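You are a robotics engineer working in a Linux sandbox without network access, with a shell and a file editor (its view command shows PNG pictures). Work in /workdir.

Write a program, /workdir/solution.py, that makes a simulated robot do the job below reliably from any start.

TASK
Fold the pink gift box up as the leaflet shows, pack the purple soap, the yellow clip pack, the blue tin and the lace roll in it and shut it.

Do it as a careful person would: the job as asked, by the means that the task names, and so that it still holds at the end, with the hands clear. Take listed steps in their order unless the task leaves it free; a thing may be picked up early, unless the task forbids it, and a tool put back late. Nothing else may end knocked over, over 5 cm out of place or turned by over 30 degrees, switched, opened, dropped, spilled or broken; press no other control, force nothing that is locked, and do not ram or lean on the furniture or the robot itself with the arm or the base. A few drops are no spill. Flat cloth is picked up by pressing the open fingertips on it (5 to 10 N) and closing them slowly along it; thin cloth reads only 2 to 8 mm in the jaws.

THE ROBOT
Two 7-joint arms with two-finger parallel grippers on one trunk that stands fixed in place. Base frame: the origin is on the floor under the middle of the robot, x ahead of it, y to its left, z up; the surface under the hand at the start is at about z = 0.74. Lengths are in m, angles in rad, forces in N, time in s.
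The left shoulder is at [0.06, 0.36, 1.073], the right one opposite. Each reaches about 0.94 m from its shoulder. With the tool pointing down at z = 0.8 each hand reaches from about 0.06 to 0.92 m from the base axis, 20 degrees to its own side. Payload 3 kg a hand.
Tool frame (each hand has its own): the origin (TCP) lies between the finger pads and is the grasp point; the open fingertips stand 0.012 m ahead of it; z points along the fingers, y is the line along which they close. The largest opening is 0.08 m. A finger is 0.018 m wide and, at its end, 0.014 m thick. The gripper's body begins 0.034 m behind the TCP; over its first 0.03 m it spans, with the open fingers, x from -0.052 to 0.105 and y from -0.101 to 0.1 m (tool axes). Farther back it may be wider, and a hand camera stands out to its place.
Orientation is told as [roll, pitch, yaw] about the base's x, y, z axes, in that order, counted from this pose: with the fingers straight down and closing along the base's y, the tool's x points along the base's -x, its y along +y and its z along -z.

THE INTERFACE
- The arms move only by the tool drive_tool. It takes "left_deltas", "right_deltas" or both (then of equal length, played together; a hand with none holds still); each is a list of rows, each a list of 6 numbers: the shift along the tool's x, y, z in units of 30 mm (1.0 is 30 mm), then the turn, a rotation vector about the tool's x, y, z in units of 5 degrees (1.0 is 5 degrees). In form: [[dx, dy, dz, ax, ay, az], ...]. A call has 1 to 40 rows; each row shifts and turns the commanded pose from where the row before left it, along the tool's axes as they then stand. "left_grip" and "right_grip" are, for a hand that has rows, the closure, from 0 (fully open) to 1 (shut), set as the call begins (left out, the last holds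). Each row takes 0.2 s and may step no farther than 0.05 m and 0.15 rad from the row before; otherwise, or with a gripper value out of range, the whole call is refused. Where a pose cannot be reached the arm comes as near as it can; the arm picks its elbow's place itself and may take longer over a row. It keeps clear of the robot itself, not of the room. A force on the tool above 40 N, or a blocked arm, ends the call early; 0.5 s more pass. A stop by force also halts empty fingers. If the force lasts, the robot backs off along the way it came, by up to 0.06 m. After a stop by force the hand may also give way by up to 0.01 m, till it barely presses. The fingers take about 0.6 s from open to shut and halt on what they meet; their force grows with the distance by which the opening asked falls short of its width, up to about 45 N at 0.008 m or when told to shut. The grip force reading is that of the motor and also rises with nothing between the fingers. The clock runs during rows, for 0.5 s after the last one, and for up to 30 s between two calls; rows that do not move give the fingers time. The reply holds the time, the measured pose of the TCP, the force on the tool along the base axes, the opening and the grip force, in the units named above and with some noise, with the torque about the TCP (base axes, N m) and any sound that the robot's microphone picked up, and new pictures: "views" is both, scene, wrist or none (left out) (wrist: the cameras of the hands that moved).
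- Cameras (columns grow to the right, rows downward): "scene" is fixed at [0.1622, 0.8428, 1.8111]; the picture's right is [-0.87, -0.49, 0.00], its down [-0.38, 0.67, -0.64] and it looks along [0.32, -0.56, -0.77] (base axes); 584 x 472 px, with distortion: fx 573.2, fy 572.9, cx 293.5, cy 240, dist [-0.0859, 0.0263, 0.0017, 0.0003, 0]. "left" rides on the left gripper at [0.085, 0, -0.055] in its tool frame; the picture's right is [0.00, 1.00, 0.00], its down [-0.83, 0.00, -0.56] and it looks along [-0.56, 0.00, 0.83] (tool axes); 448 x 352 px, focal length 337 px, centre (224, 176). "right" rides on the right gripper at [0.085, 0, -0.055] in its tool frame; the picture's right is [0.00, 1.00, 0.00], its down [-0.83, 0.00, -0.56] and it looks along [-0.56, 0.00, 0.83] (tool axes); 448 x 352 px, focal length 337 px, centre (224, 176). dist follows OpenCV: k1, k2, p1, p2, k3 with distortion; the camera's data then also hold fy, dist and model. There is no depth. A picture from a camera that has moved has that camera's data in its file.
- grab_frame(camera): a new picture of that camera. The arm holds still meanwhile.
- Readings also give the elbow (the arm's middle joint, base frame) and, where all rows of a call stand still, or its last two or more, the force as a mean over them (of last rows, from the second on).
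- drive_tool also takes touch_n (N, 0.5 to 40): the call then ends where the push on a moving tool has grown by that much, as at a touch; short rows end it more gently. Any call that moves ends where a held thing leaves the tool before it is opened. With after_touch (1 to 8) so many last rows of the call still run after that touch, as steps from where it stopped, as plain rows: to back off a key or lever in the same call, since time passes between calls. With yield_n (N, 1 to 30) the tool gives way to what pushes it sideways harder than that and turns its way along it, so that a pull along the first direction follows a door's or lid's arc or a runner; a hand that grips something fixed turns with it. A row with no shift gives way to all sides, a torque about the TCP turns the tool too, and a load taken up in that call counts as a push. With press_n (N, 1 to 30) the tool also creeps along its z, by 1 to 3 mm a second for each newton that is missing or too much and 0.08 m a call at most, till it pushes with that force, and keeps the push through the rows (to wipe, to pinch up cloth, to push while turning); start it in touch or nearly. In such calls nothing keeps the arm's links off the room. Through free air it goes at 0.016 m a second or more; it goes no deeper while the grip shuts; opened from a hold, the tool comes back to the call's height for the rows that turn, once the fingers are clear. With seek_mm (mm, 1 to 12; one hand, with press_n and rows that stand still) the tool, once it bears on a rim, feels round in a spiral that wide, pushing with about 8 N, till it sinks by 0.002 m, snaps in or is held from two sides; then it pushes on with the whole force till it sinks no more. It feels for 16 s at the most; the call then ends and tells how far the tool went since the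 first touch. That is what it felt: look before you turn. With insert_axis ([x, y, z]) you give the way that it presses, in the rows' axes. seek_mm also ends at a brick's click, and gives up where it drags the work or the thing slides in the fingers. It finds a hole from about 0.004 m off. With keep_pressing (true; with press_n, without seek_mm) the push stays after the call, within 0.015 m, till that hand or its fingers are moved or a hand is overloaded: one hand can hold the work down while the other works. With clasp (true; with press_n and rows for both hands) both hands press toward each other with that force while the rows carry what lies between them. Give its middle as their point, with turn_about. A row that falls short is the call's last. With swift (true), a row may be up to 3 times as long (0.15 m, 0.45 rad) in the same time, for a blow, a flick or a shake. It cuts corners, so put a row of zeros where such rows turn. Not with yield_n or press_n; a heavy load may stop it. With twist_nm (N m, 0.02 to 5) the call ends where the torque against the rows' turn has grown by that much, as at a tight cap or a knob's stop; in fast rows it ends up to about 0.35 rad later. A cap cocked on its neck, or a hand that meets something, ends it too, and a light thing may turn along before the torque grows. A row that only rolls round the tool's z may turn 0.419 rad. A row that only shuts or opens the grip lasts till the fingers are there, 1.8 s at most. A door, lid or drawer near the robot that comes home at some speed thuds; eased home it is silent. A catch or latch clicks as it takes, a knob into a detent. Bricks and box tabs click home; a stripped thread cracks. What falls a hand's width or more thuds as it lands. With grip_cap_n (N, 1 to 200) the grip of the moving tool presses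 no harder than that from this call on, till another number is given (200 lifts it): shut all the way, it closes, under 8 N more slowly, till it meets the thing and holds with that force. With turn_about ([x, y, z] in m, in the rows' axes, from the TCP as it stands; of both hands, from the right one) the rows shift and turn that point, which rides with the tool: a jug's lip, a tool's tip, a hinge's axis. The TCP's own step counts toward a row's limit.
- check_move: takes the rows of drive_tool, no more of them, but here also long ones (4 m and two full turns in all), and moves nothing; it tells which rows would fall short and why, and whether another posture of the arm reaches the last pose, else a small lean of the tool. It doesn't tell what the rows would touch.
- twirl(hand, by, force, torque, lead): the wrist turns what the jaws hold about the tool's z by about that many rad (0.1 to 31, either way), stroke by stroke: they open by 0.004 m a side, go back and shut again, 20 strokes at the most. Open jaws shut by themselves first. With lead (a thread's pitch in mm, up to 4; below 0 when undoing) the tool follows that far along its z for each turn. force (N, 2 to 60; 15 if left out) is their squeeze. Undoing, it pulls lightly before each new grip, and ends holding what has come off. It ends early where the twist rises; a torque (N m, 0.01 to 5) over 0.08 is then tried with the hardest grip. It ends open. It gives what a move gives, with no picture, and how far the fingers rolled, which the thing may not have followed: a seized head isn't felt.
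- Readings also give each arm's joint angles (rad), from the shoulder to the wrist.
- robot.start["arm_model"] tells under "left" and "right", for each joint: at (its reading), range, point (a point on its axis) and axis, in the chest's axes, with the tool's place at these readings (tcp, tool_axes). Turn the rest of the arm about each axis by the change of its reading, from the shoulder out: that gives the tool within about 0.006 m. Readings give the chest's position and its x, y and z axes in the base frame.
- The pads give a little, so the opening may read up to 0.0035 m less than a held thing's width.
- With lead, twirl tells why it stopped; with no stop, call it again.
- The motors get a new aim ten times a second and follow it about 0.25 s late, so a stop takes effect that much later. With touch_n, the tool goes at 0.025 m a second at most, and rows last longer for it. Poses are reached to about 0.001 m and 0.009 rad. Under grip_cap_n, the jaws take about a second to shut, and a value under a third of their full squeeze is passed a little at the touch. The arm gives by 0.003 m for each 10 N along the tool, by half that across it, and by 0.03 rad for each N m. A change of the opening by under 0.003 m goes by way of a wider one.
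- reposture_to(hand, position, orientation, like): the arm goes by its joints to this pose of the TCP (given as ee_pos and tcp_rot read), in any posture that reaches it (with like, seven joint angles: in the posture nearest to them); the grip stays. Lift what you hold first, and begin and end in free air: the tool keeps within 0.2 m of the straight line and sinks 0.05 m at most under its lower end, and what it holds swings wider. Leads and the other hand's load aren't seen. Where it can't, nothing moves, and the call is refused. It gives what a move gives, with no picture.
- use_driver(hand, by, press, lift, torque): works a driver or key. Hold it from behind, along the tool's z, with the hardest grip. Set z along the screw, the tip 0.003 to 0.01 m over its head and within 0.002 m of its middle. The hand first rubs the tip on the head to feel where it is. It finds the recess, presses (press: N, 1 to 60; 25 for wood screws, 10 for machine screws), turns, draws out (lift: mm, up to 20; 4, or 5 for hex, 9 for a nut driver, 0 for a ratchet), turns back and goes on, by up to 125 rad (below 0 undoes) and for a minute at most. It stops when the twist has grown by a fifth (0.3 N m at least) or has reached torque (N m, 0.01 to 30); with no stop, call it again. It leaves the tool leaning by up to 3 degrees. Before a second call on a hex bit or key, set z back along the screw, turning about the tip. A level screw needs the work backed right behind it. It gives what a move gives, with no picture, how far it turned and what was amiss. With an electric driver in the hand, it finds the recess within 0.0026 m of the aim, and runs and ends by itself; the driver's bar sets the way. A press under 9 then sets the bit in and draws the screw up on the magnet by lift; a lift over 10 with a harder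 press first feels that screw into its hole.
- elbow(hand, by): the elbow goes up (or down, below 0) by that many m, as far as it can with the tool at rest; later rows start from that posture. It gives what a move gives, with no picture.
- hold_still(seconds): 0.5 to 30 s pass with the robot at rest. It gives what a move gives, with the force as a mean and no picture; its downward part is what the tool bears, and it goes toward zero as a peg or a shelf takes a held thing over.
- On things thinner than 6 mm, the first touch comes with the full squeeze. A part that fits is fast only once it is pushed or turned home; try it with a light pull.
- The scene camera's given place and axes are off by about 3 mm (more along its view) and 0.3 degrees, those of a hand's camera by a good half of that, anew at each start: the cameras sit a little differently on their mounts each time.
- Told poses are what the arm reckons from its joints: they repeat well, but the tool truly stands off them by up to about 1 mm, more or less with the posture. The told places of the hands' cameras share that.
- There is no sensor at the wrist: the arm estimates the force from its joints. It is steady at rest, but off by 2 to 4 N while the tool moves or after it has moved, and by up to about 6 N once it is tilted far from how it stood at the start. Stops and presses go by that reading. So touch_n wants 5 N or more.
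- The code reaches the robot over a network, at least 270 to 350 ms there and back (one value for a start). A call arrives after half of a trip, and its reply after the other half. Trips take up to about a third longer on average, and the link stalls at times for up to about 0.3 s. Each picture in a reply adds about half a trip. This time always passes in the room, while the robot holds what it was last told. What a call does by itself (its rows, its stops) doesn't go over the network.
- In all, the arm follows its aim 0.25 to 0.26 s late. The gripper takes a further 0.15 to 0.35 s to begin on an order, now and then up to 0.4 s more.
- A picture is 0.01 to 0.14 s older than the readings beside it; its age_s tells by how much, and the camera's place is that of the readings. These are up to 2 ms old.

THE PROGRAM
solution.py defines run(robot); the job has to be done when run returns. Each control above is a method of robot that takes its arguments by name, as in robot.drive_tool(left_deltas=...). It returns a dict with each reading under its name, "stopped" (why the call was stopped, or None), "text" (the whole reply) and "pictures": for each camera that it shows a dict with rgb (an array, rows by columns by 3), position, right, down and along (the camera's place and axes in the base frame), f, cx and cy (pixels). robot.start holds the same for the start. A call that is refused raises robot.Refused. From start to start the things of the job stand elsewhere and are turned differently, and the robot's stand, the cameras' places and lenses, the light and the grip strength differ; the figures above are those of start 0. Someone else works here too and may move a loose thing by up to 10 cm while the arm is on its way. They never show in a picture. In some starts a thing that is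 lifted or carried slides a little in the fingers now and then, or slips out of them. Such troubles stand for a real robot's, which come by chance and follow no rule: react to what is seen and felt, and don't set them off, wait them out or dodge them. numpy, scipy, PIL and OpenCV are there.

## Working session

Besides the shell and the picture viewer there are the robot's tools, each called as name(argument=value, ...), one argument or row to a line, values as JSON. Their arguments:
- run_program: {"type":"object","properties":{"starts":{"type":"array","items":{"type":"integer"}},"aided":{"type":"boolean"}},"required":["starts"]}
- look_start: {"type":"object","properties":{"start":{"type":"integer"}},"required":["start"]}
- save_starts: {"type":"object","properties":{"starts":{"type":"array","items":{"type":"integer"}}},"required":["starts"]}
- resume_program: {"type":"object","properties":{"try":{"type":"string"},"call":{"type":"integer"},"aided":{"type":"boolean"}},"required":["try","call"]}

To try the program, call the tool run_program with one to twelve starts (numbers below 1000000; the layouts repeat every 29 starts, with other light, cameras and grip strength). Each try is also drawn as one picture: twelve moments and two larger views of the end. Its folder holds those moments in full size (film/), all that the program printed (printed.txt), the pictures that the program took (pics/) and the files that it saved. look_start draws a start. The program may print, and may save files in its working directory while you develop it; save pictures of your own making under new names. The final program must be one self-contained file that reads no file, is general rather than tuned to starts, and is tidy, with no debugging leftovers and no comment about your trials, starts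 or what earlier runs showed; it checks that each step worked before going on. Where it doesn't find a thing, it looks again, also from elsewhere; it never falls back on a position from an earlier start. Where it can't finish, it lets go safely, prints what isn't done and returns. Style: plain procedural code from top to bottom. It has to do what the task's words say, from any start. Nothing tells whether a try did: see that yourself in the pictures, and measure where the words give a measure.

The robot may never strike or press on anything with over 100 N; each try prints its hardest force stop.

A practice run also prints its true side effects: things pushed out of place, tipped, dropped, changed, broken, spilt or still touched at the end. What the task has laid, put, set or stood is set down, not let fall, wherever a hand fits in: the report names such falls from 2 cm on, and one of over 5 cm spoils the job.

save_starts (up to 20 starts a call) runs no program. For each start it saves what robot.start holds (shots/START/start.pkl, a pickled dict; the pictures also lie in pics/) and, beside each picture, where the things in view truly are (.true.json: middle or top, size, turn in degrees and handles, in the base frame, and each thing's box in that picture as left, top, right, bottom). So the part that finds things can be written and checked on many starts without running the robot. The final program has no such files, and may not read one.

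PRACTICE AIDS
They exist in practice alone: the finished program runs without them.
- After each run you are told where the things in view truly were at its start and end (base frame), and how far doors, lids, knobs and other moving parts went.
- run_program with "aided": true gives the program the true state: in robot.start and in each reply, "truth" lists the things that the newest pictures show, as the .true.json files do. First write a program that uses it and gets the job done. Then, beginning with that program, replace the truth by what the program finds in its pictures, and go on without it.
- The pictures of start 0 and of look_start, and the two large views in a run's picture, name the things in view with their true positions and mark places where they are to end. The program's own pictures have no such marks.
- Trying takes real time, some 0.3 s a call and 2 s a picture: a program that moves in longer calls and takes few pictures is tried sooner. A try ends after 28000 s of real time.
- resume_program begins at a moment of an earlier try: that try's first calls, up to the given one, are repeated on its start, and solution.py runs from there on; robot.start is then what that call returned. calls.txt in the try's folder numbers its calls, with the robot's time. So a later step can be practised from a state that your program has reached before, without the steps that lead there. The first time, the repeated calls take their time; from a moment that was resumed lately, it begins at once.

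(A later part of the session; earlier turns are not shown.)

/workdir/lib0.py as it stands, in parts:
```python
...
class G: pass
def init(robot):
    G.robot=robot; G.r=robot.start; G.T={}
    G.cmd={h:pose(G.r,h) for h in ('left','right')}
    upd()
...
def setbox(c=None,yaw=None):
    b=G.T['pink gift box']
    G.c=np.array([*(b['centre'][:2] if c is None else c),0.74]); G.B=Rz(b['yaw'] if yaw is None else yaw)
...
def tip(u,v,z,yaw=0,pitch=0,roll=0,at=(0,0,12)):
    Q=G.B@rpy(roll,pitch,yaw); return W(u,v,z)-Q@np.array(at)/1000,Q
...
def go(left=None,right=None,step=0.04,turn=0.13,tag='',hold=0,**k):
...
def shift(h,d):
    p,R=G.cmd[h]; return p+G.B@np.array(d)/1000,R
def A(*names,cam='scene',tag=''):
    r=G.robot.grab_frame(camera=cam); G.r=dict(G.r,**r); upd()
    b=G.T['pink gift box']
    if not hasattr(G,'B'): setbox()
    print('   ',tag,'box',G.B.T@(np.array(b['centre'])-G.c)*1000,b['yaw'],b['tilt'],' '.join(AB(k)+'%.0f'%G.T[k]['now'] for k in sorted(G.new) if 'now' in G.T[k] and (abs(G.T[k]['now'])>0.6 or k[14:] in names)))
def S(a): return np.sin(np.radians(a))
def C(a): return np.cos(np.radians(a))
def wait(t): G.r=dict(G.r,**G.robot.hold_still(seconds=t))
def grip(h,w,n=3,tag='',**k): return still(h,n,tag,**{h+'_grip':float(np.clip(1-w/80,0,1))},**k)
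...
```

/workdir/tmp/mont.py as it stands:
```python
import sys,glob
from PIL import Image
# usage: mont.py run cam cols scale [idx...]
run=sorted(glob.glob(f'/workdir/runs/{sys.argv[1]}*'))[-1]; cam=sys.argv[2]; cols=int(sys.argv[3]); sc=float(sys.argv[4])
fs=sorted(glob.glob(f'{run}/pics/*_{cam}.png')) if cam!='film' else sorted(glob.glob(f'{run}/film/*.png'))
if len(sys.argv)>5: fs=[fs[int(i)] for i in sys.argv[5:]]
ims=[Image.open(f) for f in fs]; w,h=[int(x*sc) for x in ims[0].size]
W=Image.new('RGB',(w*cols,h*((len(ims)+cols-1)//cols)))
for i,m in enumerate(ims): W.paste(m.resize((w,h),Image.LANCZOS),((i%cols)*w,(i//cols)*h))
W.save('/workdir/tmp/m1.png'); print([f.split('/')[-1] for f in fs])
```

resume_program(
  try="024_start2",
  call=90,
  aided=true,
)

```text
start 2: the program ran to its end; ended at 272 s after 33 calls; force stops 0; side effects: gift box right side is still touched; picture: runs/031_start2/film.png
truly, at the start (base frame, m): pink gift box middle [0.531, 0.086, 0.741], turned -102.0 degrees; purple soap middle [0.638, -0.267, 0.757], turned 89.0 degrees; pink gift box inside top [0.533, 0.085, 0.743], turned -102.0 degrees; yellow clip pack middle [0.64, -0.183, 0.756], turned 89.0 degrees; blue tin middle [0.731, -0.184, 0.757], turned 89.0 degrees; lace roll middle [0.729, -0.268, 0.757], turned 89.0 degrees; pink gift box left back ear middle [0.644, 0.18, 0.741], turned to 0.0 degrees (shut 90.0, open 0.0); pink gift box left lid wing middle [0.729, 0.151, 0.741], turned to 0.0 degrees (shut 90.0, open 0.0); pink gift box back wall middle [0.62, 0.067, 0.741], turned to -0.0 degrees (shut 90.0, open 0.0); pink gift box left side middle [0.555, 0.199, 0.741], turned to 0.0 degrees (shut 90.0, open 0.0); pink gift box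 lid middle [0.704, 0.049, 0.741], turned to -0.0 degrees (shut 90.0, open 0.0); board of goods middle [0.682, -0.226, 0.744], turned 89.0 degrees; pink gift box right side middle [0.507, -0.028, 0.741], turned to 0.0 degrees (shut 90.0, open 0.0); pink gift box lid flap middle [0.784, 0.032, 0.741], turned to 0.0 degrees (shut 90.0, open 0.0); pink gift box left front ear middle [0.465, 0.218, 0.741], turned to -0.0 degrees (shut 90.0, open 0.0); pink gift box right back ear middle [0.596, -0.047, 0.741], turned to 0.0 degrees (shut 90.0, open 0.0)
truly, at the end (base frame, m): pink gift box middle [0.537, 0.095, 0.741], turned -103.0 degrees; pink gift box inside top [0.539, 0.095, 0.743], turned -103.0 degrees; pink gift box left front ear middle [0.49, 0.171, 0.767], turned to 89.6 degrees (shut 90.0, open 0.0); pink gift box right side middle [0.516, 0.006, 0.766], turned to 90.1 degrees (shut 90.0, open 0.0); pink gift box right back ear middle [0.585, 0.019, 0.766], turned to 88.7 degrees (shut 90.0, open 0.0); pink gift box front wall middle [0.472, 0.111, 0.766], turned to 89.7 degrees (shut 90.0, open 0.0); pink gift box inner wall middle [0.479, 0.109, 0.769], turned to 108.3 degrees (shut 90.0, open 0.0); pink gift box wall top middle [0.475, 0.11, 0.792], turned to 69.9 degrees (shut 90.0, open 0.0); pink gift box left side middle [0.558, 0.185, 0.766], turned to 88.4 degrees (shut 90.0, open 0.0); pink gift box back wall middle [0.626, 0.074, 0.741], turned to 0.0 degrees (shut 90.0, open 0.0); pink gift box left back ear middle [0.614, 0.144, 0.767], turned to 88.9 degrees (shut 90.0, open 0.0); pink gift box right lid wing middle [0.688, -0.048, 0.742], turned to 0.5 degrees (shut 90.0, open 0.0); pink gift box lid middle [0.71, 0.055, 0.742], turned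 to 0.0 degrees (shut 90.0, open 0.0); pink gift box lid flap middle [0.789, 0.036, 0.742], turned to -0.0 degrees (shut 90.0, open 0.0); pink gift box left lid wing middle [0.737, 0.156, 0.742], turned to 0.4 degrees (shut 90.0, open 0.0); board of goods middle [0.682, -0.226, 0.744], turned 89.0 degrees
truly, parts that move: pink gift box left back ear turns from 90 (shut) to 0 (open) degrees: 0 at the start, 0 to 89 on the way, 88.9 at the end; pink gift box left lid wing turns from 90 (shut) to 0 (open) degrees: 0 at the start, 0 to 0.5 on the way, 0.4 at the end; pink gift box back wall turns from 90 (shut) to 0 (open) degrees: -0 at the start, -0.9 to 0.8 on the way, 0 at the end; pink gift box left side turns from 90 (shut) to 0 (open) degrees: 0 at the start, 0 to 90.2 on the way, 88.4 at the end; pink gift box lid turns from 90 (shut) to 0 (open) degrees: -0 at the start, -0 to -0 on the way, 0 at the end; pink gift box right side turns from 90 (shut) to 0 (open) degrees: 0 at the start, 0 to 91.9 on the way, 90.1 at the end; pink gift box lid flap turns from 90 (shut) to 0 (open) degrees: 0 at the start, 0 to 0 on the way, -0 at the end; pink gift box left front ear turns from 90 (shut) to 0 (open) degrees: -0 at the start, -0 to 100 on the way, 89.6 at the end
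29.8] F[0.5 1.  2.9] o2.6
     box [0. 0. 1.] -104.0 0 FW=58 IW=40 LBE=89 LFE=97 LS=89 RBE=89 RFE=89 RS=90 WT=76
 t=237.5 | l [-52.4 -88.4  52. ] F[2.3 0.  6.7] o46.6 | r [93.  29.5 29.8] F[-0.6  1.2  2.1] o2.6
     box [0. 0. 1.] -104.0 0 FW=58 IW=40 LBE=89 LFE=98 LS=89 RBE=89 RFE=89 RS=90 WT=76
 t=239.6 | l [-52.5 -88.2  51.6] F[1.6 0.1 8.6] o46.4 | r [92.9 29.5 29.8] F[-1.   1.3  1.9] o2.6
     box [0. 0. 1.] -104.0 0 FW=58 IW=40 LBE=89 LFE=98 LS=89 RBE=89 RFE=90 RS=90 WT=76
 t=241.8 | l [-52.6 -87.7  51.3] F[-2.4 -1.3 14.6] o46.3 | r [92.9 29.5 29.8] F[-1.1  1.5  1.8] o2.6
     box [0. 0. 1.] -104.0 0 FW=58 IW=40 LBE=89 LFE=98 LS=89 RBE=89 RFE=90 RS=90 WT=76
 t=243.8 | l [-52.6 -87.3  51. ] F[-0.9 -1.3 19.6] o46.1 | r [93.  29.5 29.8] F[-1.1  2.   1.2] o2.6
     box [0. 0. 1.] -104.0 0 FW=59 IW=40 LBE=89 LFE=99 LS=90 RBE=89 RFE=90 RS=90 WT=76
     box [0. 0. 1.] -104.0 0 FW=60 IW=40 LBE=89 LFE=100 LS=90 RBE=89 RFE=91 RS=90 WT=76
 t=253.2 | l [-52.1 -89.5  55.8] F[ 1.4  0.9 -0.5] o46.4 | r [93.  29.3 29.8] F[-0.  -0.7  2. ] o2.6
     box [ 0.2 -1.   1. ] -104.0 0 FW=58 IW=36 LBE=89 LFE=93 LS=87 RBE=89 RFE=88 RS=90 WT=77
 t=255.7 | l [-52.8 -58.7  58.8] F[ 0.6 -1.  -0.4] o46.3 | r [93.  29.5 29.8] F[-0.1 -0.4  2.8] o2.6
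     box [ 0.2 -1.   1. ] -104.0 0 FW=84 IW=29 LBE=89 LFE=99 LS=83 RBE=89 RFE=89 RS=90 WT=64
 t=258.2 | l [-52.7 -58.1  36.9] F[-0.8  1.4  3.8] o46.4 | r [93.  29.5 29.8] F[-0.5  0.3  1.5] o2.6
     box [ 0.2 -1.   1. ] -104.0 0 FW=87 IW=35 LBE=89 LFE=89 LS=89 RBE=89 RFE=89 RS=90 WT=88
 t=260.1 | l [-52.8 -55.3  37.2] F[ 0.1 -1.7  0. ] o31.4 | r [92.4 28.8 29.5] F[-0.8 -0.8  2.4] o2.8
     box [ 0.5 -1.9  1. ] -103.0 0 FW=90 IW=36 LBE=89 LFE=91 LS=89 RBE=89 RFE=90 RS=90 WT=88
 t=263.4 | l [-52.9 -55.5  13. ] F[-2.1 -0.1  1.9] o30.4 | r [93.1 29.1 29.6] F[ 0.3 -0.9  2.8] o2.8
     box [ 1.5 -1.7  1. ] -103.0 0 FW=90 IW=53 LBE=89 LFE=90 LS=90 RBE=89 RFE=90 RS=90 WT=98
 t=265.6 | l [-52.9 -60.   13.4] F[-0.1  4.4 -0.1] o22.7 | r [93.  28.7 29.6] F[ 1.  -2.2  3.1] o2.8
     box [ 1.7 -2.7  2. ] -103.0 0 FW=89 IW=68 LBE=89 LFE=90 LS=90 RBE=89 RFE=90 RS=90 WT=93
 t=268.0 | l [-52.8 -65.5  14.3] F[-1.7  0.1  3.9] o9.0 | r [93.2 29.  29.6] F[ 1.2 -1.5  3. ] o2.6
     box [ 1.5 -1.7  1. ] -103.0 0 FW=90 IW=109 LBE=89 LFE=90 LS=88 RBE=89 RFE=90 RS=90 WT=71
 t=271.1 | l [-53.  -65.8  14.4] F[-1.4  0.5 -2.2] o40.0 | r [92.9 29.1 29.6] F[-0.1 -0.8  2.1] o2.8
     box [ 1.5 -1.7  1. ] -103.0 0 FW=90 IW=108 LBE=89 LFE=90 LS=88 RBE=89 RFE=90 RS=90 WT=70
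```

```bash
cd /workdir; head -12 runs/031_start2/printed.txt | cut -c1-170; tail -4 runs/031_start2/calls.txt; cat > e6.py <<'EOF'
def run(robot):
    init(robot);A(); setbox()
    K,H='left','right'
    print(G.r['text'])
    go(**{K:tip(-52,-63.5,75,0)},step=0.02);A()
    go(**{K:tip(-40,-63.5,58,0),K+'_grip':1},hold=3);A()
    for z in (53,51,49,47,45,43):
        go(**{K:tip(-40,-63.5,z,0)},step=0.002,hold=2);A()
    print(G.r['text'])
    go(**{K:tip(-40,-63.5,100,0)});A()
    grip(H,30);A()
    go(right=[tip(92,30,90,90,25),tip(140,-60,120,180,-25)],right_grip=0,left=tip(-200,0,150,0));A(cam='right')
    go(right=tip(0,-40,100,90,0));A(cam='right')
    go(right=tip(0,-40,100,180,0));A(cam='right');A()
EOF
cat lib0.py e6.py > solution.py
```

```text
     box [0. 0. 1.] -104.0 0 FW=85 IW=31 LBE=89 LFE=88 LS=81 RBE=89 RFE=89 RS=90 WT=25
 t=231.2 | l [-52.4 -94.3  62.1] F[ 0.1 -0.1  1.4] o46.6 | r [93.  29.5 29.8] F[1.1 1.  2.5] o2.6
     box [0. 0. 1.] -104.0 0 FW=55 IW=40 LBE=89 LFE=89 LS=81 RBE=89 RFE=89 RS=90 WT=64
 t=233.4 | l [-52.4 -89.4  58.8] F[-2.5  1.5  5. ] o46.6 | r [93.  29.5 29.8] F[0.7 1.4 2.7] o2.6
     box [0. 0. 1.] -104.0 0 FW=59 IW=40 LBE=89 LFE=94 LS=82 RBE=89 RFE=89 RS=90 WT=67
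 t=235.5 | l [-52.3 -88.2  52.5] F[ 0.  -1.4  4.6] o46.6 | r [93.  29.5 29.8] F[0.5 1.  2.9] o2.6
     box [0. 0. 1.] -104.0 0 FW=58 IW=40 LBE=89 LFE=97 LS=89 RBE=89 RFE=89 RS=90 WT=76
 t=237.5 | l [-52.4 -88.4  52. ] F[2.3 0.  6.7] o46.6 | r [93.  29.5 29.8] F[-0.6  1.2  2.1] o2.6
     box [0. 0. 1.] -104.0 0 FW=58 IW=40 LBE=89 LFE=98 LS=89 RBE=89 RFE=89 RS=90 WT=76
 t=239.6 | l [-52.5 -88.2  51.6] F[1.6 0.1 8.6] o46.4 | r [92.9 29.5 29.8] F[-1.   1.3  1.9] o2.6
     box [0. 0. 1.] -104.0 0 FW=58 IW=40 LBE=89 LFE=98 LS=89 RBE=89 RFE=90 RS=90 WT=76
 t=241.8 | l [-52.6 -87.7  51.3] F[-2.4 -1.3 14.6] o46.3 | r [92.9 29.5 29.8] F[-1.1  1.5  1.8] o2.6
120 268.0 s drive_tool
121 268.3 s grab_frame
122 271.1 s drive_tool
123 271.4 s grab_frame
```

resume_program(
  try="031_start2",
  call=123,
  aided=true,
)

```text
start 2: the program ran to its end; ended at 307 s after 28 calls; force stops 0; side effects: none; picture: runs/032_start2/film.png
truly, at the start (base frame, m): pink gift box middle [0.531, 0.086, 0.741], turned -102.0 degrees; purple soap middle [0.638, -0.267, 0.757], turned 89.0 degrees; pink gift box inside top [0.533, 0.085, 0.743], turned -102.0 degrees; yellow clip pack middle [0.64, -0.183, 0.756], turned 89.0 degrees; blue tin middle [0.731, -0.184, 0.757], turned 89.0 degrees; lace roll middle [0.729, -0.268, 0.757], turned 89.0 degrees; pink gift box left back ear middle [0.644, 0.18, 0.741], turned to 0.0 degrees (shut 90.0, open 0.0); pink gift box left lid wing middle [0.729, 0.151, 0.741], turned to 0.0 degrees (shut 90.0, open 0.0); pink gift box back wall middle [0.62, 0.067, 0.741], turned to -0.0 degrees (shut 90.0, open 0.0); pink gift box left side middle [0.555, 0.199, 0.741], turned to 0.0 degrees (shut 90.0, open 0.0); pink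 gift box lid middle [0.704, 0.049, 0.741], turned to -0.0 degrees (shut 90.0, open 0.0); board of goods middle [0.682, -0.226, 0.744], turned 89.0 degrees; pink gift box right side middle [0.507, -0.028, 0.741], turned to 0.0 degrees (shut 90.0, open 0.0); pink gift box lid flap middle [0.784, 0.032, 0.741], turned to 0.0 degrees (shut 90.0, open 0.0); pink gift box left front ear middle [0.465, 0.218, 0.741], turned to -0.0 degrees (shut 90.0, open 0.0); pink gift box right back ear middle [0.596, -0.047, 0.741], turned to 0.0 degrees (shut 90.0, open 0.0)
truly, at the end (base frame, m): pink gift box middle [0.538, 0.095, 0.741], turned -103.0 degrees; purple soap middle [0.638, -0.267, 0.757], turned 89.0 degrees; pink gift box inside top [0.539, 0.095, 0.743], turned -103.0 degrees; pink gift box wall top middle [0.476, 0.11, 0.792], turned to 70.2 degrees (shut 90.0, open 0.0); pink gift box inner wall middle [0.48, 0.109, 0.769], turned to 106.6 degrees (shut 90.0, open 0.0); pink gift box front wall middle [0.473, 0.11, 0.766], turned to 89.6 degrees (shut 90.0, open 0.0); pink gift box left front ear middle [0.491, 0.171, 0.767], turned to 89.6 degrees (shut 90.0, open 0.0); pink gift box right side middle [0.517, 0.006, 0.766], turned to 89.9 degrees (shut 90.0, open 0.0); pink gift box left side middle [0.559, 0.185, 0.766], turned to 88.3 degrees (shut 90.0, open 0.0); pink gift box left back ear middle [0.615, 0.143, 0.767], turned to 88.9 degrees (shut 90.0, open 0.0); pink gift box right back ear middle [0.585, 0.018, 0.766], turned to 88.7 degrees (shut 90.0, open 0.0); pink gift box back wall middle [0.627, 0.074, 0.741], turned to 0.0 degrees (shut 90.0, open 0.0); pink gift box lid middle [0.71, 0.054, 0.742], turned to 0.0 degrees (shut 90.0, open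 0.0); pink gift box right lid wing middle [0.689, -0.049, 0.742], turned to 0.5 degrees (shut 90.0, open 0.0); board of goods middle [0.682, -0.226, 0.744], turned 89.0 degrees; small pink lace top middle [0.951, 0.377, 0.771], its own corners (two of the hem, then the upper outer ends) [[0.967, 0.451, 0.75], [1.016, 0.285, 0.742], [0.947, 0.352, 0.741], [0.933, 0.373, 0.741]], the middle of its top edge [1.012, 0.347, 0.742], 15% lying open
truly, parts that move: pink gift box left back ear turns from 90 (shut) to 0 (open) degrees: 0 at the start, 0 to 89 on the way, 88.9 at the end; pink gift box left lid wing turns from 90 (shut) to 0 (open) degrees: 0 at the start, 0 to 0.5 on the way, 0.4 at the end; pink gift box back wall turns from 90 (shut) to 0 (open) degrees: -0 at the start, -0 to 0.2 on the way, 0 at the end; pink gift box left side turns from 90 (shut) to 0 (open) degrees: 0 at the start, 0 to 90.2 on the way, 88.3 at the end; pink gift box lid turns from 90 (shut) to 0 (open) degrees: -0 at the start, -0 to -0 on the way, 0 at the end; pink gift box right side turns from 90 (shut) to 0 (open) degrees: 0 at the start, 0 to 90.2 on the way, 89.9 at the end; pink gift box lid flap turns from 90 (shut) to 0 (open) degrees: 0 at the start, 0 to 0 on the way, -0 at the end; pink gift box left front ear turns from 90 (shut) to 0 (open) degrees: -0 at the start, -0 to 100 on the way, 89.6 at the end
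1] F[ 0.4  0.2 -2.6] o40.0 | r [92.2 29.4 29.8] F[ 0.1 -0.3  1.4] o2.6
     box [0. 0. 1.] -103.0 0 FW=90 IW=108 LBE=89 LFE=90 LS=88 RBE=89 RS=90 WT=70
 t=275.8 | l [-39.7 -63.   56.2] F[-1.  -0.  -0.4] o0.0 | r [92.1 29.4 29.8] F[ 0.4 -0.9  2.8] o2.6
     box [-1.  -0.2  1. ] -103.0 0 FW=90 IW=108 LBE=89 LFE=90 LS=88 RBE=89 RS=90 WT=70
 t=278.1 | l [-39.6 -63.1  53.9] F[-1.8 -3.4  6.4] o0.0 | r [92.2 29.4 29.8] F[ 0.  -0.5  1. ] o2.6
     box [-0.2  1.   1. ] -103.0 0 FW=90 IW=107 LBE=89 LFE=90 LS=88 RBE=89 RS=90 WT=70
 t=280.2 | l [-39.6 -62.7  53.8] F[-1.7 -4.5 13.7] o0.0 | r [92.2 29.4 29.8] F[0.2 0.  1. ] o2.6
     box [-0.2  1.   1. ] -103.0 0 FW=90 IW=107 LBE=89 LFE=90 LS=88 RBE=89 RS=90 WT=70
 t=282.2 | l [-39.7 -62.   53.8] F[-3.5 -6.2 15.8] o0.0 | r [92.3 29.5 29.7] F[0.  0.7 1.3] o2.6
     box [-0.2  1.   1. ] -103.0 0 FW=90 IW=108 LBE=89 LFE=90 LS=88 RBE=89 RS=90 WT=69
 t=284.3 | l [-39.6 -61.8  53.7] F[-2.9 -3.6 18.7] o0.0 | r [92.3 29.5 29.7] F[0.4 0.7 1.3] o2.6
     box [-0.2  1.   1. ] -103.0 0 FW=90 IW=108 LBE=89 LFE=90 LS=88 RBE=89 RS=90 WT=69
 t=286.4 | l [-39.6 -61.7  53.6] F[-4.8 -7.1 23.5] o0.0 | r [92.4 29.5 29.7] F[0.1 1.4 0.6] o2.6
     box [-0.2  1.   1. ] -104.0 0 FW=90 IW=108 LBE=89 LFE=90 LS=88 RBE=89 RS=90 WT=69
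 t=288.6 | l [-39.6 -61.5  53.6] F[-4.1 -8.2 31.2] o0.0 | r [92.5 29.5 29.7] F[0.1 2.3 0. ] o2.6
     box [-0.2  1.   1. ] -104.0 0 FW=91 IW=108 LBE=89 LFE=91 LS=88 RBE=89 RS=90 WT=70
taken
 t=290.4 | l [-39.4 -63.1  97.7] F[-1.2  1.9 -3. ] o0.0 | r [91.9 29.1 29.7] F[1.2 0.5 1.4] o2.6
     box [-1.  -0.2  1. ] -103.0 0 FW=90 IW=107 LBE=89 LFE=90 LS=88 RBE=89 RS=90 WT=70
 t=292.6 | l [-39.6 -62.9  97.9] F[-0.8  0.1 -3.2] o0.0 | r [92.1 29.2 29.6] F[ 0.5 -0.2 -0.2] o29.6
     box [-0.2  1.   1. ] -103.0 0 FW=90 IW=107 LBE=89 LFE=90 LS=88 RBE=89 RS=90 WT=70
 t=297.7 | l [-199.7    1.2  147.5] F[ 0.3  1.5 -1.7] o0.0 | r [140.4 -59.5 119.7] F[ 0.1  0.2 -0.8] o80.0
     box [-0.2  1.   1. ] -103.0 0 FW=90 IW=107 LBE=89 LFE=90 LS=88 RBE=89 RFE=90 RS=90 WT=70
 t=301.7 | l [-199.2    1.4  147.7] F[-0.7  2.3 -1.2] o0.0 | r [  0.4 -40.7  99.1] F[-0.4 -0.5 -0.2] o80.0
     box [-0.2  1.   1. ] -103.0 0 FW=90 IW=107 LBE=89 LFE=90 LS=88 RBE=89 RS=90 WT=70
 t=305.6 | l [-199.     1.7  147.8] F[-0.5  0.8 -0.4] o0.0 | r [ -0.3 -41.2  99.4] F[ 0.1 -0.7 -0.3] o80.0
     box [-0.2  1.   1. ] -103.0 0 FW=90 IW=107 LBE=89 LFE=90 LS=88 RBE=89 RS=90 WT=70
     box [-0.2  1.   1. ] -103.0 0 FW=90 IW=107 LBE=89 LFE=90 LS=88 RBE=89 RS=90 WT=70
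```

```bash
cd /workdir; cut -c1-150 runs/032_start2/printed.txt | head -24; python3 tmp/mont.py 032 right 3 1
```

```text
     box [0. 0. 1.] -103.0 0 FW=90 IW=108 LBE=89 LFE=90 LS=88 RBE=89 RS=90 WT=70
taken
 t=273.7 | l [-51.4 -63.1  73.1] F[ 0.4  0.2 -2.6] o40.0 | r [92.2 29.4 29.8] F[ 0.1 -0.3  1.4] o2.6
     box [0. 0. 1.] -103.0 0 FW=90 IW=108 LBE=89 LFE=90 LS=88 RBE=89 RS=90 WT=70
 t=275.8 | l [-39.7 -63.   56.2] F[-1.  -0.  -0.4] o0.0 | r [92.1 29.4 29.8] F[ 0.4 -0.9  2.8] o2.6
     box [-1.  -0.2  1. ] -103.0 0 FW=90 IW=108 LBE=89 LFE=90 LS=88 RBE=89 RS=90 WT=70
 t=278.1 | l [-39.6 -63.1  53.9] F[-1.8 -3.4  6.4] o0.0 | r [92.2 29.4 29.8] F[ 0.  -0.5  1. ] o2.6
     box [-0.2  1.   1. ] -103.0 0 FW=90 IW=107 LBE=89 LFE=90 LS=88 RBE=89 RS=90 WT=70
 t=280.2 | l [-39.6 -62.7  53.8] F[-1.7 -4.5 13.7] o0.0 | r [92.2 29.4 29.8] F[0.2 0.  1. ] o2.6
     box [-0.2  1.   1. ] -103.0 0 FW=90 IW=107 LBE=89 LFE=90 LS=88 RBE=89 RS=90 WT=70
 t=282.2 | l [-39.7 -62.   53.8] F[-3.5 -6.2 15.8] o0.0 | r [92.3 29.5 29.7] F[0.  0.7 1.3] o2.6
     box [-0.2  1.   1. ] -103.0 0 FW=90 IW=108 LBE=89 LFE=90 LS=88 RBE=89 RS=90 WT=69
 t=284.3 | l [-39.6 -61.8  53.7] F[-2.9 -3.6 18.7] o0.0 | r [92.3 29.5 29.7] F[0.4 0.7 1.3] o2.6
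     box [-0.2  1.   1. ] -103.0 0 FW=90 IW=108 LBE=89 LFE=90 LS=88 RBE=89 RS=90 WT=69
 t=286.4 | l [-39.6 -61.7  53.6] F[-4.8 -7.1 23.5] o0.0 | r [92.4 29.5 29.7] F[0.1 1.4 0.6] o2.6
     box [-0.2  1.   1. ] -104.0 0 FW=90 IW=108 LBE=89 LFE=90 LS=88 RBE=89 RS=90 WT=69
 t=288.6 | l [-39.6 -61.5  53.6] F[-4.1 -8.2 31.2] o0.0 | r [92.5 29.5 29.7] F[0.1 2.3 0. ] o2.6
     box [-0.2  1.   1. ] -104.0 0 FW=91 IW=108 LBE=89 LFE=91 LS=88 RBE=89 RS=90 WT=70
taken
 t=290.4 | l [-39.4 -63.1  97.7] F[-1.2  1.9 -3. ] o0.0 | r [91.9 29.1 29.7] F[1.2 0.5 1.4] o2.6
     box [-1.  -0.2  1. ] -103.0 0 FW=90 IW=107 LBE=89 LFE=90 LS=88 RBE=89 RS=90 WT=70
 t=292.6 | l [-39.6 -62.9  97.9] F[-0.8  0.1 -3.2] o0.0 | r [92.1 29.2 29.6] F[ 0.5 -0.2 -0.2] o29.6
     box [-0.2  1.   1. ] -103.0 0 FW=90 IW=107 LBE=89 LFE=90 LS=88 RBE=89 RS=90 WT=70
 t=297.7 | l [-199.7    1.2  147.5] F[ 0.3  1.5 -1.7] o0.0 | r [140.4 -59.5 119.7] F[ 0.1  0.2 -0.8] o80.0
['183_right.png', '185_right.png', '187_right.png']
```

View /workdir/tmp/m1.png

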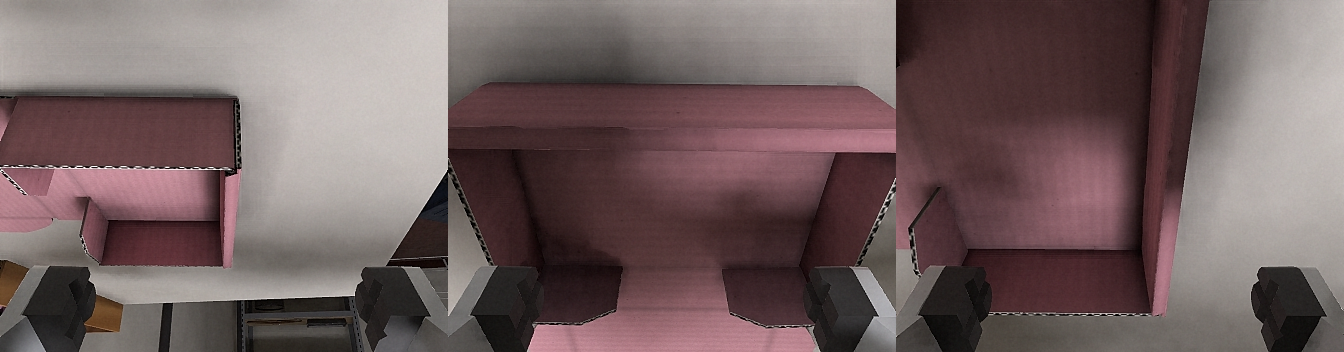

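```bash
cd /workdir; grep -il "click" runs/*/printed.txt; cat > e6.py <<'EOF'
def run(robot):
    init(robot);A(); setbox()
    K,H='left','right'
    go(**{K:tip(-52,-63.5,14,0),K+'_grip':1-12/80},hold=3);A()
    go(**{K:tip(-52,-63.5,5,0)},step=0.002,hold=2);A()
    go(**{K:tip(-52,-63.5,2,0)},step=0.002,hold=2);A()
    for w in (9,6,3):
        grip(K,w);A()
    r=grip(K,14);print(r['text'],r.keys());A()
    go(**{K:tip(-52,-63.5,-1,0)},step=0.002,hold=2);A()
    grip(K,30);A()
    go(**{K:tip(-52,-63.5,75,0)},step=0.02);A()
EOF
cat lib0.py e6.py > solution.py
```

```text
(no output)
```

resume_program(
  try="031_start2",
  call=123,
  aided=true,
)

```text
start 2: the program ran to its end; ended at 296 s after 21 calls; force stops 1, the hardest at 40 N; side effects: gift box right side is still touched; picture: runs/033_start2/film.png
truly, at the start (base frame, m): pink gift box middle [0.531, 0.086, 0.741], turned -102.0 degrees; purple soap middle [0.638, -0.267, 0.757], turned 89.0 degrees; pink gift box inside top [0.533, 0.085, 0.743], turned -102.0 degrees; yellow clip pack middle [0.64, -0.183, 0.756], turned 89.0 degrees; blue tin middle [0.731, -0.184, 0.757], turned 89.0 degrees; lace roll middle [0.729, -0.268, 0.757], turned 89.0 degrees; pink gift box left back ear middle [0.644, 0.18, 0.741], turned to 0.0 degrees (shut 90.0, open 0.0); pink gift box left lid wing middle [0.729, 0.151, 0.741], turned to 0.0 degrees (shut 90.0, open 0.0); pink gift box back wall middle [0.62, 0.067, 0.741], turned to -0.0 degrees (shut 90.0, open 0.0); pink gift box left side middle [0.555, 0.199, 0.741], turned to 0.0 degrees (shut 90.0, open 0.0); pink gift box lid middle [0.704, 0.049, 0.741], turned to -0.0 degrees (shut 90.0, open 0.0); board of goods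 middle [0.682, -0.226, 0.744], turned 89.0 degrees; pink gift box right side middle [0.507, -0.028, 0.741], turned to 0.0 degrees (shut 90.0, open 0.0); pink gift box lid flap middle [0.784, 0.032, 0.741], turned to 0.0 degrees (shut 90.0, open 0.0); pink gift box left front ear middle [0.465, 0.218, 0.741], turned to -0.0 degrees (shut 90.0, open 0.0); pink gift box right back ear middle [0.596, -0.047, 0.741], turned to 0.0 degrees (shut 90.0, open 0.0)
truly, at the end (base frame, m): pink gift box middle [0.538, 0.096, 0.742], turned -103.0 degrees; purple soap middle [0.638, -0.267, 0.757], turned 89.0 degrees; pink gift box inside top [0.539, 0.095, 0.743], turned -103.0 degrees; pink gift box right side middle [0.516, 0.007, 0.766], turned to 90.0 degrees (shut 90.0, open 0.0); pink gift box right back ear middle [0.585, 0.018, 0.766], turned to 88.7 degrees (shut 90.0, open 0.0); pink gift box wall top middle [0.476, 0.11, 0.791], turned to 80.5 degrees (shut 90.0, open 0.0); pink gift box left front ear middle [0.49, 0.171, 0.767], turned to 89.6 degrees (shut 90.0, open 0.0); pink gift box inner wall middle [0.48, 0.109, 0.768], turned to 98.6 degrees (shut 90.0, open 0.0); pink gift box front wall middle [0.473, 0.111, 0.766], turned to 89.5 degrees (shut 90.0, open 0.0); pink gift box left side middle [0.559, 0.185, 0.766], turned to 88.7 degrees (shut 90.0, open 0.0); pink gift box back wall middle [0.626, 0.074, 0.742], turned to -0.0 degrees (shut 90.0, open 0.0); pink gift box left back ear middle [0.615, 0.144, 0.767], turned to 88.9 degrees (shut 90.0, open 0.0); pink gift box lid middle [0.71, 0.054, 0.742], turned to 0.1 degrees (shut 90.0, open 0.0); pink gift box lid flap middle [0.789, 0.036, 0.742], turned to -0.0 degrees (shut 90.0, open 0.0);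 pink gift box left lid wing middle [0.737, 0.156, 0.742], turned to 0.4 degrees (shut 90.0, open 0.0); box leaflet middle [0.929, 0.023, 0.873], turned -87.0 degrees
truly, parts that move: pink gift box left back ear turns from 90 (shut) to 0 (open) degrees: 0 at the start, 0 to 88.9 on the way, 88.9 at the end; pink gift box left lid wing turns from 90 (shut) to 0 (open) degrees: 0 at the start, 0 to 0.4 on the way, 0.4 at the end; pink gift box back wall turns from 90 (shut) to 0 (open) degrees: -0 at the start, -0.1 to -0 on the way, -0 at the end; pink gift box left side turns from 90 (shut) to 0 (open) degrees: 0 at the start, 0 to 88.7 on the way, 88.7 at the end; pink gift box lid turns from 90 (shut) to 0 (open) degrees: -0 at the start, -0 to 0.1 on the way, 0.1 at the end; pink gift box right side turns from 90 (shut) to 0 (open) degrees: 0 at the start, 0 to 90.1 on the way, 90 at the end; pink gift box lid flap turns from 90 (shut) to 0 (open) degrees: 0 at the start, 0 to 0 on the way, -0 at the end; pink gift box left front ear turns from 90 (shut) to 0 (open) degrees: -0 at the start, -0 to 89.6 on the way, 89.6 at the end
0
 t=285.6 | l [-51.9 -62.7   7.7] F[-0.2  1.6 -2.9] o9.1 | r [92.1 29.4 29.8] F[-0.7  0.1  0.5] o2.6 STOP stopped in row 3 (left hand): the force on the tool passed its limit at 40 N (the readings are from after the stop); the commanded pose is now the measured one
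     box [-0.2  1.   2. ] -103.0 0 FW=90 IW=108 LBE=89 LFE=90 LS=88 RBE=89 RS=90 WT=72
 t=288.0 | l [-52.  -62.6   7.7] F[-1.9  0.5 -2.2] o14.2 | r [92.2 29.5 29.8] F[-1.1 -0.6  0.5] o2.6
time: 288.0
left_ee_pos: [0.4878, 0.1598, 0.7597]
left_tcp_rot: [-0.003, -0.007, -1.807]
left_wrist_force: [0.9, 1.7, -2.2]
left_mean force: [0.75, 1.58, -2.4]
left_ft_torque: [-0.21, 0.15, 0.08]
left_opening: 0.0142
left_grasp_force: 0.0
left_joint angles: [0.328, 0.459, 0.084, 2.443, -0.122, 0.243, -1.283]
left_elbow: [0.2598, 0.2847, 1.3201]
right_ee_pos: [0.55, -0.0026, 0.7807]
right_tcp_rot: [-0.002, 0.438, -0.234]
right_wrist_force: [-0.3, 1.2, 0.5]
right_mean force: [-0.12, 1.15, 0.72]
right_ft_torque: [0.03, -0.05, 0.17]
right_opening: 0.0026
right_grasp_force: 34.1
right_joint angles: [0.553, 0.766, 0.002, 1.686, 0.354, 1.038, 0.552]
right_elbow: [0.297, -0.2138, 1.2439]
left joints allow a turn about the tool's z of: [3.142, -4.189]
chest position: [0.0, -0.0002, 1.073]
chest axes: [[1.0, 0.0, 0.0], [0.0, 1.0, 0.0], [0.0, 0.0, 1.0]]
stops so far: 1, the hardest at 40 N dict_keys(['stopped', 'text', 'time', 'left_ee_pos', 'left_tcp_rot', 'left_wrist_force', 'left_mean force', 'left_ft_torque', 'left_opening', 'left_grasp_force', 'left_joint angles', 'left_elbow', 'right_ee_pos', 'right_tcp_rot', 'right_wrist_force', 'right_mean force', 'right_ft_torque', 'right_opening', 'right_grasp_force', 'right_joint angles', 'right_elbow', "left joints allow a turn about the tool's z of", 'chest position', 'chest axes', 'stops so far', 'truth', 'pictures'])
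     box [-1.2  0.7  2. ] -103.0 0 FW=90 IW=104 LBE=89 LFE=90 LS=88 RBE=89 RS=90 WT=75
 t=290.1 | l [-51.5 -62.1   6.9] F[-2.2  1.6  3.4] o14.2 | r [92.3 29.6 29.8] F[-0.2  0.1  0.5] o2.6 heard: click, click
     box [-0.2  1.   2. ] -103.0 0 FW=90 IW=99 LBE=89 LFE=90 LS=89 RBE=89 RS=90 WT=80
 t=292.9 | l [-51.5 -62.2   7. ] F[-1.3  0.4 -2. ] o30.1 | r [92.2 29.5 29.8] F[-0.3 -0.8  0.9] o2.6
     box [-1.2  0.7  2. ] -103.0 0 FW=90 IW=99 LBE=89 LFE=90 LS=89 RBE=89 RS=90 WT=80
 t=295.0 | l [-52.  -62.9  80.3] F[-0.3  3.2 -0.9] o30.1 | r [92.1 29.6 29.8] F[-0.   0.6  0.4] o2.6
     box [-1.2  0.7  2. ] -103.0 0 FW=90 IW=99 LBE=89 LFE=90 LS=89 RBE=89 RS=90 WT=80
```

```bash
cd /workdir; cut -c1-170 runs/033_start2/printed.txt | head -14
```

```text
     box [0. 0. 1.] -103.0 0 FW=90 IW=108 LBE=89 LFE=90 LS=88 RBE=89 RS=90 WT=70
 t=273.7 | l [-52.1 -63.2  11.7] F[-1.6  0.6 -1.9] o12.0 | r [92.2 29.3 29.8] F[ 0.3 -1.   2.5] o2.8
     box [0. 0. 1.] -103.0 0 FW=90 IW=108 LBE=89 LFE=90 LS=88 RBE=89 RS=90 WT=70
 t=276.4 | l [-51.6 -62.3   7.8] F[-3.4 -3.1 12.2] o12.0 | r [92.2 29.3 29.8] F[-0.2 -0.1  1.2] o2.8
     box [0. 0. 1.] -103.0 0 FW=90 IW=108 LBE=89 LFE=90 LS=88 RBE=89 RS=90 WT=70
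 t=278.5 | l [-51.6 -62.    7.7] F[-2.6 -2.6 19.6] o12.0 | r [92.3 29.3 29.8] F[-0.3  0.5 -0.2] o2.8
     box [0. 0. 1.] -103.0 0 FW=90 IW=107 LBE=89 LFE=90 LS=88 RBE=89 RS=90 WT=70
 t=281.0 | l [-51.6 -62.1   7.7] F[-1.7 -2.9 19.4] o11.0 | r [92.4 29.4 29.8] F[0.3 0.4 0.9] o2.6
     box [0. 0. 1.] -103.0 0 FW=90 IW=108 LBE=89 LFE=90 LS=88 RBE=89 RS=90 WT=70
 t=283.3 | l [-51.4 -62.2   7.7] F[-3.  -2.7 17.6] o10.6 | r [92.4 29.4 29.8] F[0.8 0.6 2.2] o2.6
     box [0. 0. 1.] -103.0 0 FW=90 IW=108 LBE=89 LFE=90 LS=88 RBE=89 RS=90 WT=70
 t=285.6 | l [-51.9 -62.7   7.7] F[-0.2  1.6 -2.9] o9.1 | r [92.1 29.4 29.8] F[-0.7  0.1  0.5] o2.6 STOP stopped in row 3 (left hand): the force on the tool passed its li
     box [-0.2  1.   2. ] -103.0 0 FW=90 IW=108 LBE=89 LFE=90 LS=88 RBE=89 RS=90 WT=72
 t=288.0 | l [-52.  -62.6   7.7] F[-1.9  0.5 -2.2] o14.2 | r [92.2 29.5 29.8] F[-1.1 -0.6  0.5] o2.6
```

```bash
cd /workdir
cat > e8.py <<'EOF'
def flat(K,hinge,Lp,k,amax):
    go(**{K:k(Lp+12,8)})
    go(**{K:k(Lp+6,0.3)},step=0.004,hold=1)
    go(**{K:k(Lp-3.5,0.3)},step=0.003,hold=2,tag='preload')
    go(**{K:[k((Lp-3.5)*C(a),0.3+0.87*(Lp-3.5)*S(a)) for a in range(4,45,4)]},hold=8);A()
    go(**{K:[k(Lp+2,0.5*Lp),k(Lp+6,3)]},step=0.01);A()
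    r=Lp-9
    go(**{K:[k((Lp-1.5)*C(a),max(3,Lp*S(a)-11)) for a in range(15,91,5)]+[k(r*C(a)+1.5*S(a),1.5+r*S(a)-1.5*C(a)) for a in list(range(95,amax,5))+[amax]]})
    wait(6);A()
    go(**{K:[k(r*C(a)+1.5*S(a),1.5+r*S(a)-1.5*C(a)) for a in range(amax-10,95,-10)]+[k(12,r+2),k(12,70)]});A()
def wing(s,K,H):
    ky=180 if s>0 else 0; hy=180-ky
    k=lambda x,z: tip(s*(87.5+9+x),192,z,ky)
    go(**{H:tip(-s*66,192,70,hy),K:k(60,70)},left_grip=1,right_grip=1)
    go(**{H:tip(-s*66,192,8,hy)})
    go(**{H:tip(-s*66,192,-4,hy)},step=0.004,hold=1)
    flat(K,87.5,40.5,k,160)
    go(**{H:tip(-s*66,192,70,hy)})
def run(robot):
    init(robot);A(); setbox()
    go(left=tip(-200,0,150,0))
    go(right=shift('right',(0,0,2)))
    go(right=shift('right',(0,-110,0)),step=0.01);go(right=shift('right',(0,0,-2)));grip('right',30)
    go(right=shift('right',(0,0,70)));A();setbox()
    go(right=tip(170,100,110,180),left=tip(-170,100,110,0))
    wing(1,'right','left');setbox()
    wing(-1,'left','right');setbox()
EOF
cat lib0.py e8.py > solution.py; tail -1 runs/033_start2/calls.txt
```

```text
144 295.3 s grab_frame
```

resume_program(
  try="033_start2",
  call=144,
  aided=true,
)

```text
start 2: the program ran to its end; ended at 381 s after 41 calls; force stops 1, the hardest at 40 N; side effects: none; picture: runs/034_start2/film.png
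truly, at the start (base frame, m): pink gift box middle [0.531, 0.086, 0.741], turned -102.0 degrees; purple soap middle [0.638, -0.267, 0.757], turned 89.0 degrees; pink gift box inside top [0.533, 0.085, 0.743], turned -102.0 degrees; yellow clip pack middle [0.64, -0.183, 0.756], turned 89.0 degrees; blue tin middle [0.731, -0.184, 0.757], turned 89.0 degrees; lace roll middle [0.729, -0.268, 0.757], turned 89.0 degrees; pink gift box left back ear middle [0.644, 0.18, 0.741], turned to 0.0 degrees (shut 90.0, open 0.0); pink gift box left lid wing middle [0.729, 0.151, 0.741], turned to 0.0 degrees (shut 90.0, open 0.0); pink gift box back wall middle [0.62, 0.067, 0.741], turned to -0.0 degrees (shut 90.0, open 0.0); pink gift box left side middle [0.555, 0.199, 0.741], turned to 0.0 degrees (shut 90.0, open 0.0); pink gift box lid middle [0.704, 0.049, 0.741], turned to -0.0 degrees (shut 90.0, open 0.0); board of goods middle [0.682, -0.226, 0.744], turned 89.0 degrees; pink gift box right side middle [0.507, -0.028, 0.741], turned to 0.0 degrees (shut 90.0, open 0.0); pink gift box lid flap middle [0.784, 0.032, 0.741], turned to 0.0 degrees (shut 90.0, open 0.0); pink gift box left front ear middle [0.465, 0.218, 0.741], turned to -0.0 degrees (shut 90.0, open 0.0); pink gift box right back ear middle [0.596, -0.047, 0.741], turned to 0.0 degrees (shut 90.0, open 0.0)
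truly, at the end (base frame, m): pink gift box middle [0.432, 0.119, 0.742], turned -103.0 degrees; purple soap middle [0.638, -0.267, 0.757], turned 89.0 degrees; pink gift box inside top [0.434, 0.119, 0.743], turned -103.0 degrees; yellow clip pack middle [0.64, -0.183, 0.756], turned 89.0 degrees; pink gift box left lid wing middle [0.627, 0.162, 0.76], turned to 92.4 degrees (shut 90.0, open 0.0); pink gift box right lid wing middle [0.588, -0.006, 0.76], turned to 92.1 degrees (shut 90.0, open 0.0); pink gift box lid middle [0.605, 0.079, 0.741], turned to 0.0 degrees (shut 90.0, open 0.0); pink gift box lid flap middle [0.684, 0.06, 0.742], turned to 0.2 degrees (shut 90.0, open 0.0); pink gift box right back ear middle [0.48, 0.042, 0.766], turned to 88.7 degrees (shut 90.0, open 0.0); pink gift box back wall middle [0.521, 0.098, 0.742], turned to -0.0 degrees (shut 90.0, open 0.0); pink gift box left back ear middle [0.509, 0.167, 0.767], turned to 88.8 degrees (shut 90.0, open 0.0); pink gift box left side middle [0.453, 0.209, 0.766], turned to 88.7 degrees (shut 90.0, open 0.0); pink gift box right side middle [0.411, 0.03, 0.766], turned to 89.8 degrees (shut 90.0, open 0.0); board of goods middle [0.682, -0.226, 0.744], turned 89.0 degrees; pink gift box wall top middle [0.37, 0.133, 0.791], turned to 80.5 degrees (shut 90.0, open 0.0); pink gift box inner wall middle [0.374, 0.133, 0.768], turned to 98.5 degrees (shut 90.0, open 0.0)
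truly, parts that move: pink gift box left back ear turns from 90 (shut) to 0 (open) degrees: 0 at the start, 0 to 88.9 on the way, 88.8 at the end; pink gift box left lid wing turns from 90 (shut) to 0 (open) degrees: 0 at the start, 0 to 156.3 on the way, 92.4 at the end; pink gift box back wall turns from 90 (shut) to 0 (open) degrees: -0 at the start, -0.5 to -0 on the way, -0 at the end; pink gift box left side turns from 90 (shut) to 0 (open) degrees: 0 at the start, 0 to 88.7 on the way, 88.7 at the end; pink gift box lid turns from 90 (shut) to 0 (open) degrees: -0 at the start, -0 to 0.1 on the way, 0 at the end; pink gift box right side turns from 90 (shut) to 0 (open) degrees: 0 at the start, 0 to 90.1 on the way, 89.8 at the end; pink gift box lid flap turns from 90 (shut) to 0 (open) degrees: 0 at the start, 0 to 0.2 on the way, 0.2 at the end; pink gift box left front ear turns from 90 (shut) to 0 (open) degrees: -0 at the start, -0 to 89.6 on the way, 89.6 at the end
l [-67.  194.2   3.1] F[-2.7 -3.2 10.1] o0.0 | r [137.9 192.5   0.2] F[9.3 0.5 1.1] o0.0
 t=324.3 | l [-68.9 194.9   3.1] F[-6.5 -0.9 11.5] o0.0 | r [129.2 193.5  23.3] F[11.6  0.7  2.7] o0.0
     box [-2.6  2.5  2. ] -103.0 0 FW=90 IW=99 LBE=89 LFE=90 LS=89 RBE=89 RLW=32 RS=90 WT=80
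 t=326.5 | l [-68.1 194.9   3.1] F[-4.3  0.2 11.9] o0.0 | r [143.5 191.4   3.2] F[-0.4 -0.7  1.7] o0.0
     box [-2.4  1.5  2. ] -103.0 0 FW=90 IW=99 LBE=89 LFE=90 LS=89 RBE=89 RLW=13 RS=90 WT=80
 t=334.1 | l [-68.4 195.    3. ] F[-6.9  0.2 10.2] o0.0 | r [ 67.1 192.3  15.5] F[1.2 1.  3.1] o0.0
     box [-2.6  2.5  2. ] -103.0 0 FW=90 IW=99 LBE=89 LFE=90 LS=89 RBE=89 RLW=156 RS=90 WT=80
 t=343.8 | l [-67.6 194.8   3. ] F[-6.3  1.1  8.4] o0.0 | r [109.4 192.   69.8] F[-1.3 -0.8  0.5] o0.0
     box [-2.4  1.5  2. ] -103.0 0 FW=90 IW=99 LBE=89 LFE=90 LS=89 RBE=89 RLW=92 RS=90 WT=80
 t=345.5 | l [-66.2 191.6  69.4] F[-0.3  2.3 -2.3] o0.0 | r [108.9 192.   69.9] F[-0.4 -1.1  0.4] o0.0
 t=346.9 | l [-155.7  191.7   70.3] F[ 0.3 -0.3 -1.8] o0.0 | r [ 66.6 192.2  70.3] F[ 0.4  0.2 -0.5] o0.0
 t=348.3 | l [-156.9  192.3   70. ] F[ 0.5 -0.7 -1.6] o0.0 | r [ 66.2 191.9   8.1] F[-0.3  0.7  0.5] o0.0
 t=350.1 | l [-156.7  192.1   70.3] F[-1.5 -0.7 -3.1] o0.0 | r [ 65.7 192.7   2.3] F[ 2.6 -2.6 12.7] o0.0
 t=351.3 | l [-148.7  192.3    8.9] F[ 1.   2.1 -1.1] o0.0 | r [ 65.6 192.7   2.3] F[ 1.8 -2.4 12.1] o0.0
 t=353.0 | l [-143.4  192.5    0.6] F[ 1.  -2.3  0.5] o0.0 | r [ 65.6 192.7   2.3] F[ 2.2 -2.3 12.7] o0.0
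preload t=355.1 | l [-135.6  192.     0.4] F[-3.6 -0.7  1.1] o0.0 | r [ 65.6 192.8   2.3] F[ 2.3 -2.2 12.7] o0.0
 t=359.6 | l [-122.9  192.1   22.6] F[-1.2 -0.1 -3.3] o0.0 | r [ 66.3 193.    2.2] F[ 4.  -1.1 13.4] o0.0
     box [1.  0.2 2. ] -103.0 0 FW=90 IW=99 LBE=89 LFE=90 LLW=5 LS=89 RBE=89 RS=90 WT=80
 t=361.7 | l [-142.9  191.9    3.4] F[0.1 0.  0.4] o0.0 | r [ 66.3 193.    2.2] F[ 4.2 -1.4 13.6] o0.0
     box [1.  0.2 2. ] -103.0 0 FW=90 IW=98 LBE=89 LFE=90 LLW=5 LS=89 RBE=89 RS=90 WT=80
 t=369.0 | l [-66.7 192.7  15.1] F[-0.6 -0.5  3.9] o0.0 | r [ 67.1 193.4   2.5] F[ 5.8 -0.5 13.4] o0.0
     box [1.9 0.4 2. ] -103.0 0 FW=90 IW=98 LBE=89 LFE=90 LLW=156 LS=89 RBE=89 RS=90 WT=80
 t=378.7 | l [-108.4  191.3   70.1] F[-0.7  1.7 -1.9] o0.0 | r [ 66.4 193.6   2.4] F[ 4.3  0.1 13.1] o0.0
     box [1.9 0.4 2. ] -103.0 0 FW=90 IW=98 LBE=89 LFE=90 LLW=92 LS=89 RBE=89 RS=90 WT=80
 t=380.4 | l [-108.2  192.7   69.4] F[-2.5  1.5 -2.3] o0.0 | r [ 66.9 192.3  69. ] F[-1.3  0.4  0.9] o0.0
```

```bash
cd /workdir; cut -c1-170 runs/034_start2/printed.txt | grep -E "box|SHORT|STOP|preload"
```

```text
     box [0. 0. 2.] -103.0 0 FW=90 IW=99 LBE=89 LFE=90 LS=89 RBE=89 RS=90 WT=80
     box [   1.9 -110.4    2. ] -103.0 0 FW=90 IW=99 LBE=89 LFE=90 LS=89 RBE=89 RS=90 WT=80
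preload t=319.7 | l [-67.  194.2   3.1] F[-2.7 -3.2 10.1] o0.0 | r [137.9 192.5   0.2] F[9.3 0.5 1.1] o0.0
     box [-2.6  2.5  2. ] -103.0 0 FW=90 IW=99 LBE=89 LFE=90 LS=89 RBE=89 RLW=32 RS=90 WT=80
     box [-2.4  1.5  2. ] -103.0 0 FW=90 IW=99 LBE=89 LFE=90 LS=89 RBE=89 RLW=13 RS=90 WT=80
     box [-2.6  2.5  2. ] -103.0 0 FW=90 IW=99 LBE=89 LFE=90 LS=89 RBE=89 RLW=156 RS=90 WT=80
     box [-2.4  1.5  2. ] -103.0 0 FW=90 IW=99 LBE=89 LFE=90 LS=89 RBE=89 RLW=92 RS=90 WT=80
preload t=355.1 | l [-135.6  192.     0.4] F[-3.6 -0.7  1.1] o0.0 | r [ 65.6 192.8   2.3] F[ 2.3 -2.2 12.7] o0.0
     box [1.  0.2 2. ] -103.0 0 FW=90 IW=99 LBE=89 LFE=90 LLW=5 LS=89 RBE=89 RS=90 WT=80
     box [1.  0.2 2. ] -103.0 0 FW=90 IW=98 LBE=89 LFE=90 LLW=5 LS=89 RBE=89 RS=90 WT=80
     box [1.9 0.4 2. ] -103.0 0 FW=90 IW=98 LBE=89 LFE=90 LLW=156 LS=89 RBE=89 RS=90 WT=80
     box [1.9 0.4 2. ] -103.0 0 FW=90 IW=98 LBE=89 LFE=90 LLW=92 LS=89 RBE=89 RS=90 WT=80
```

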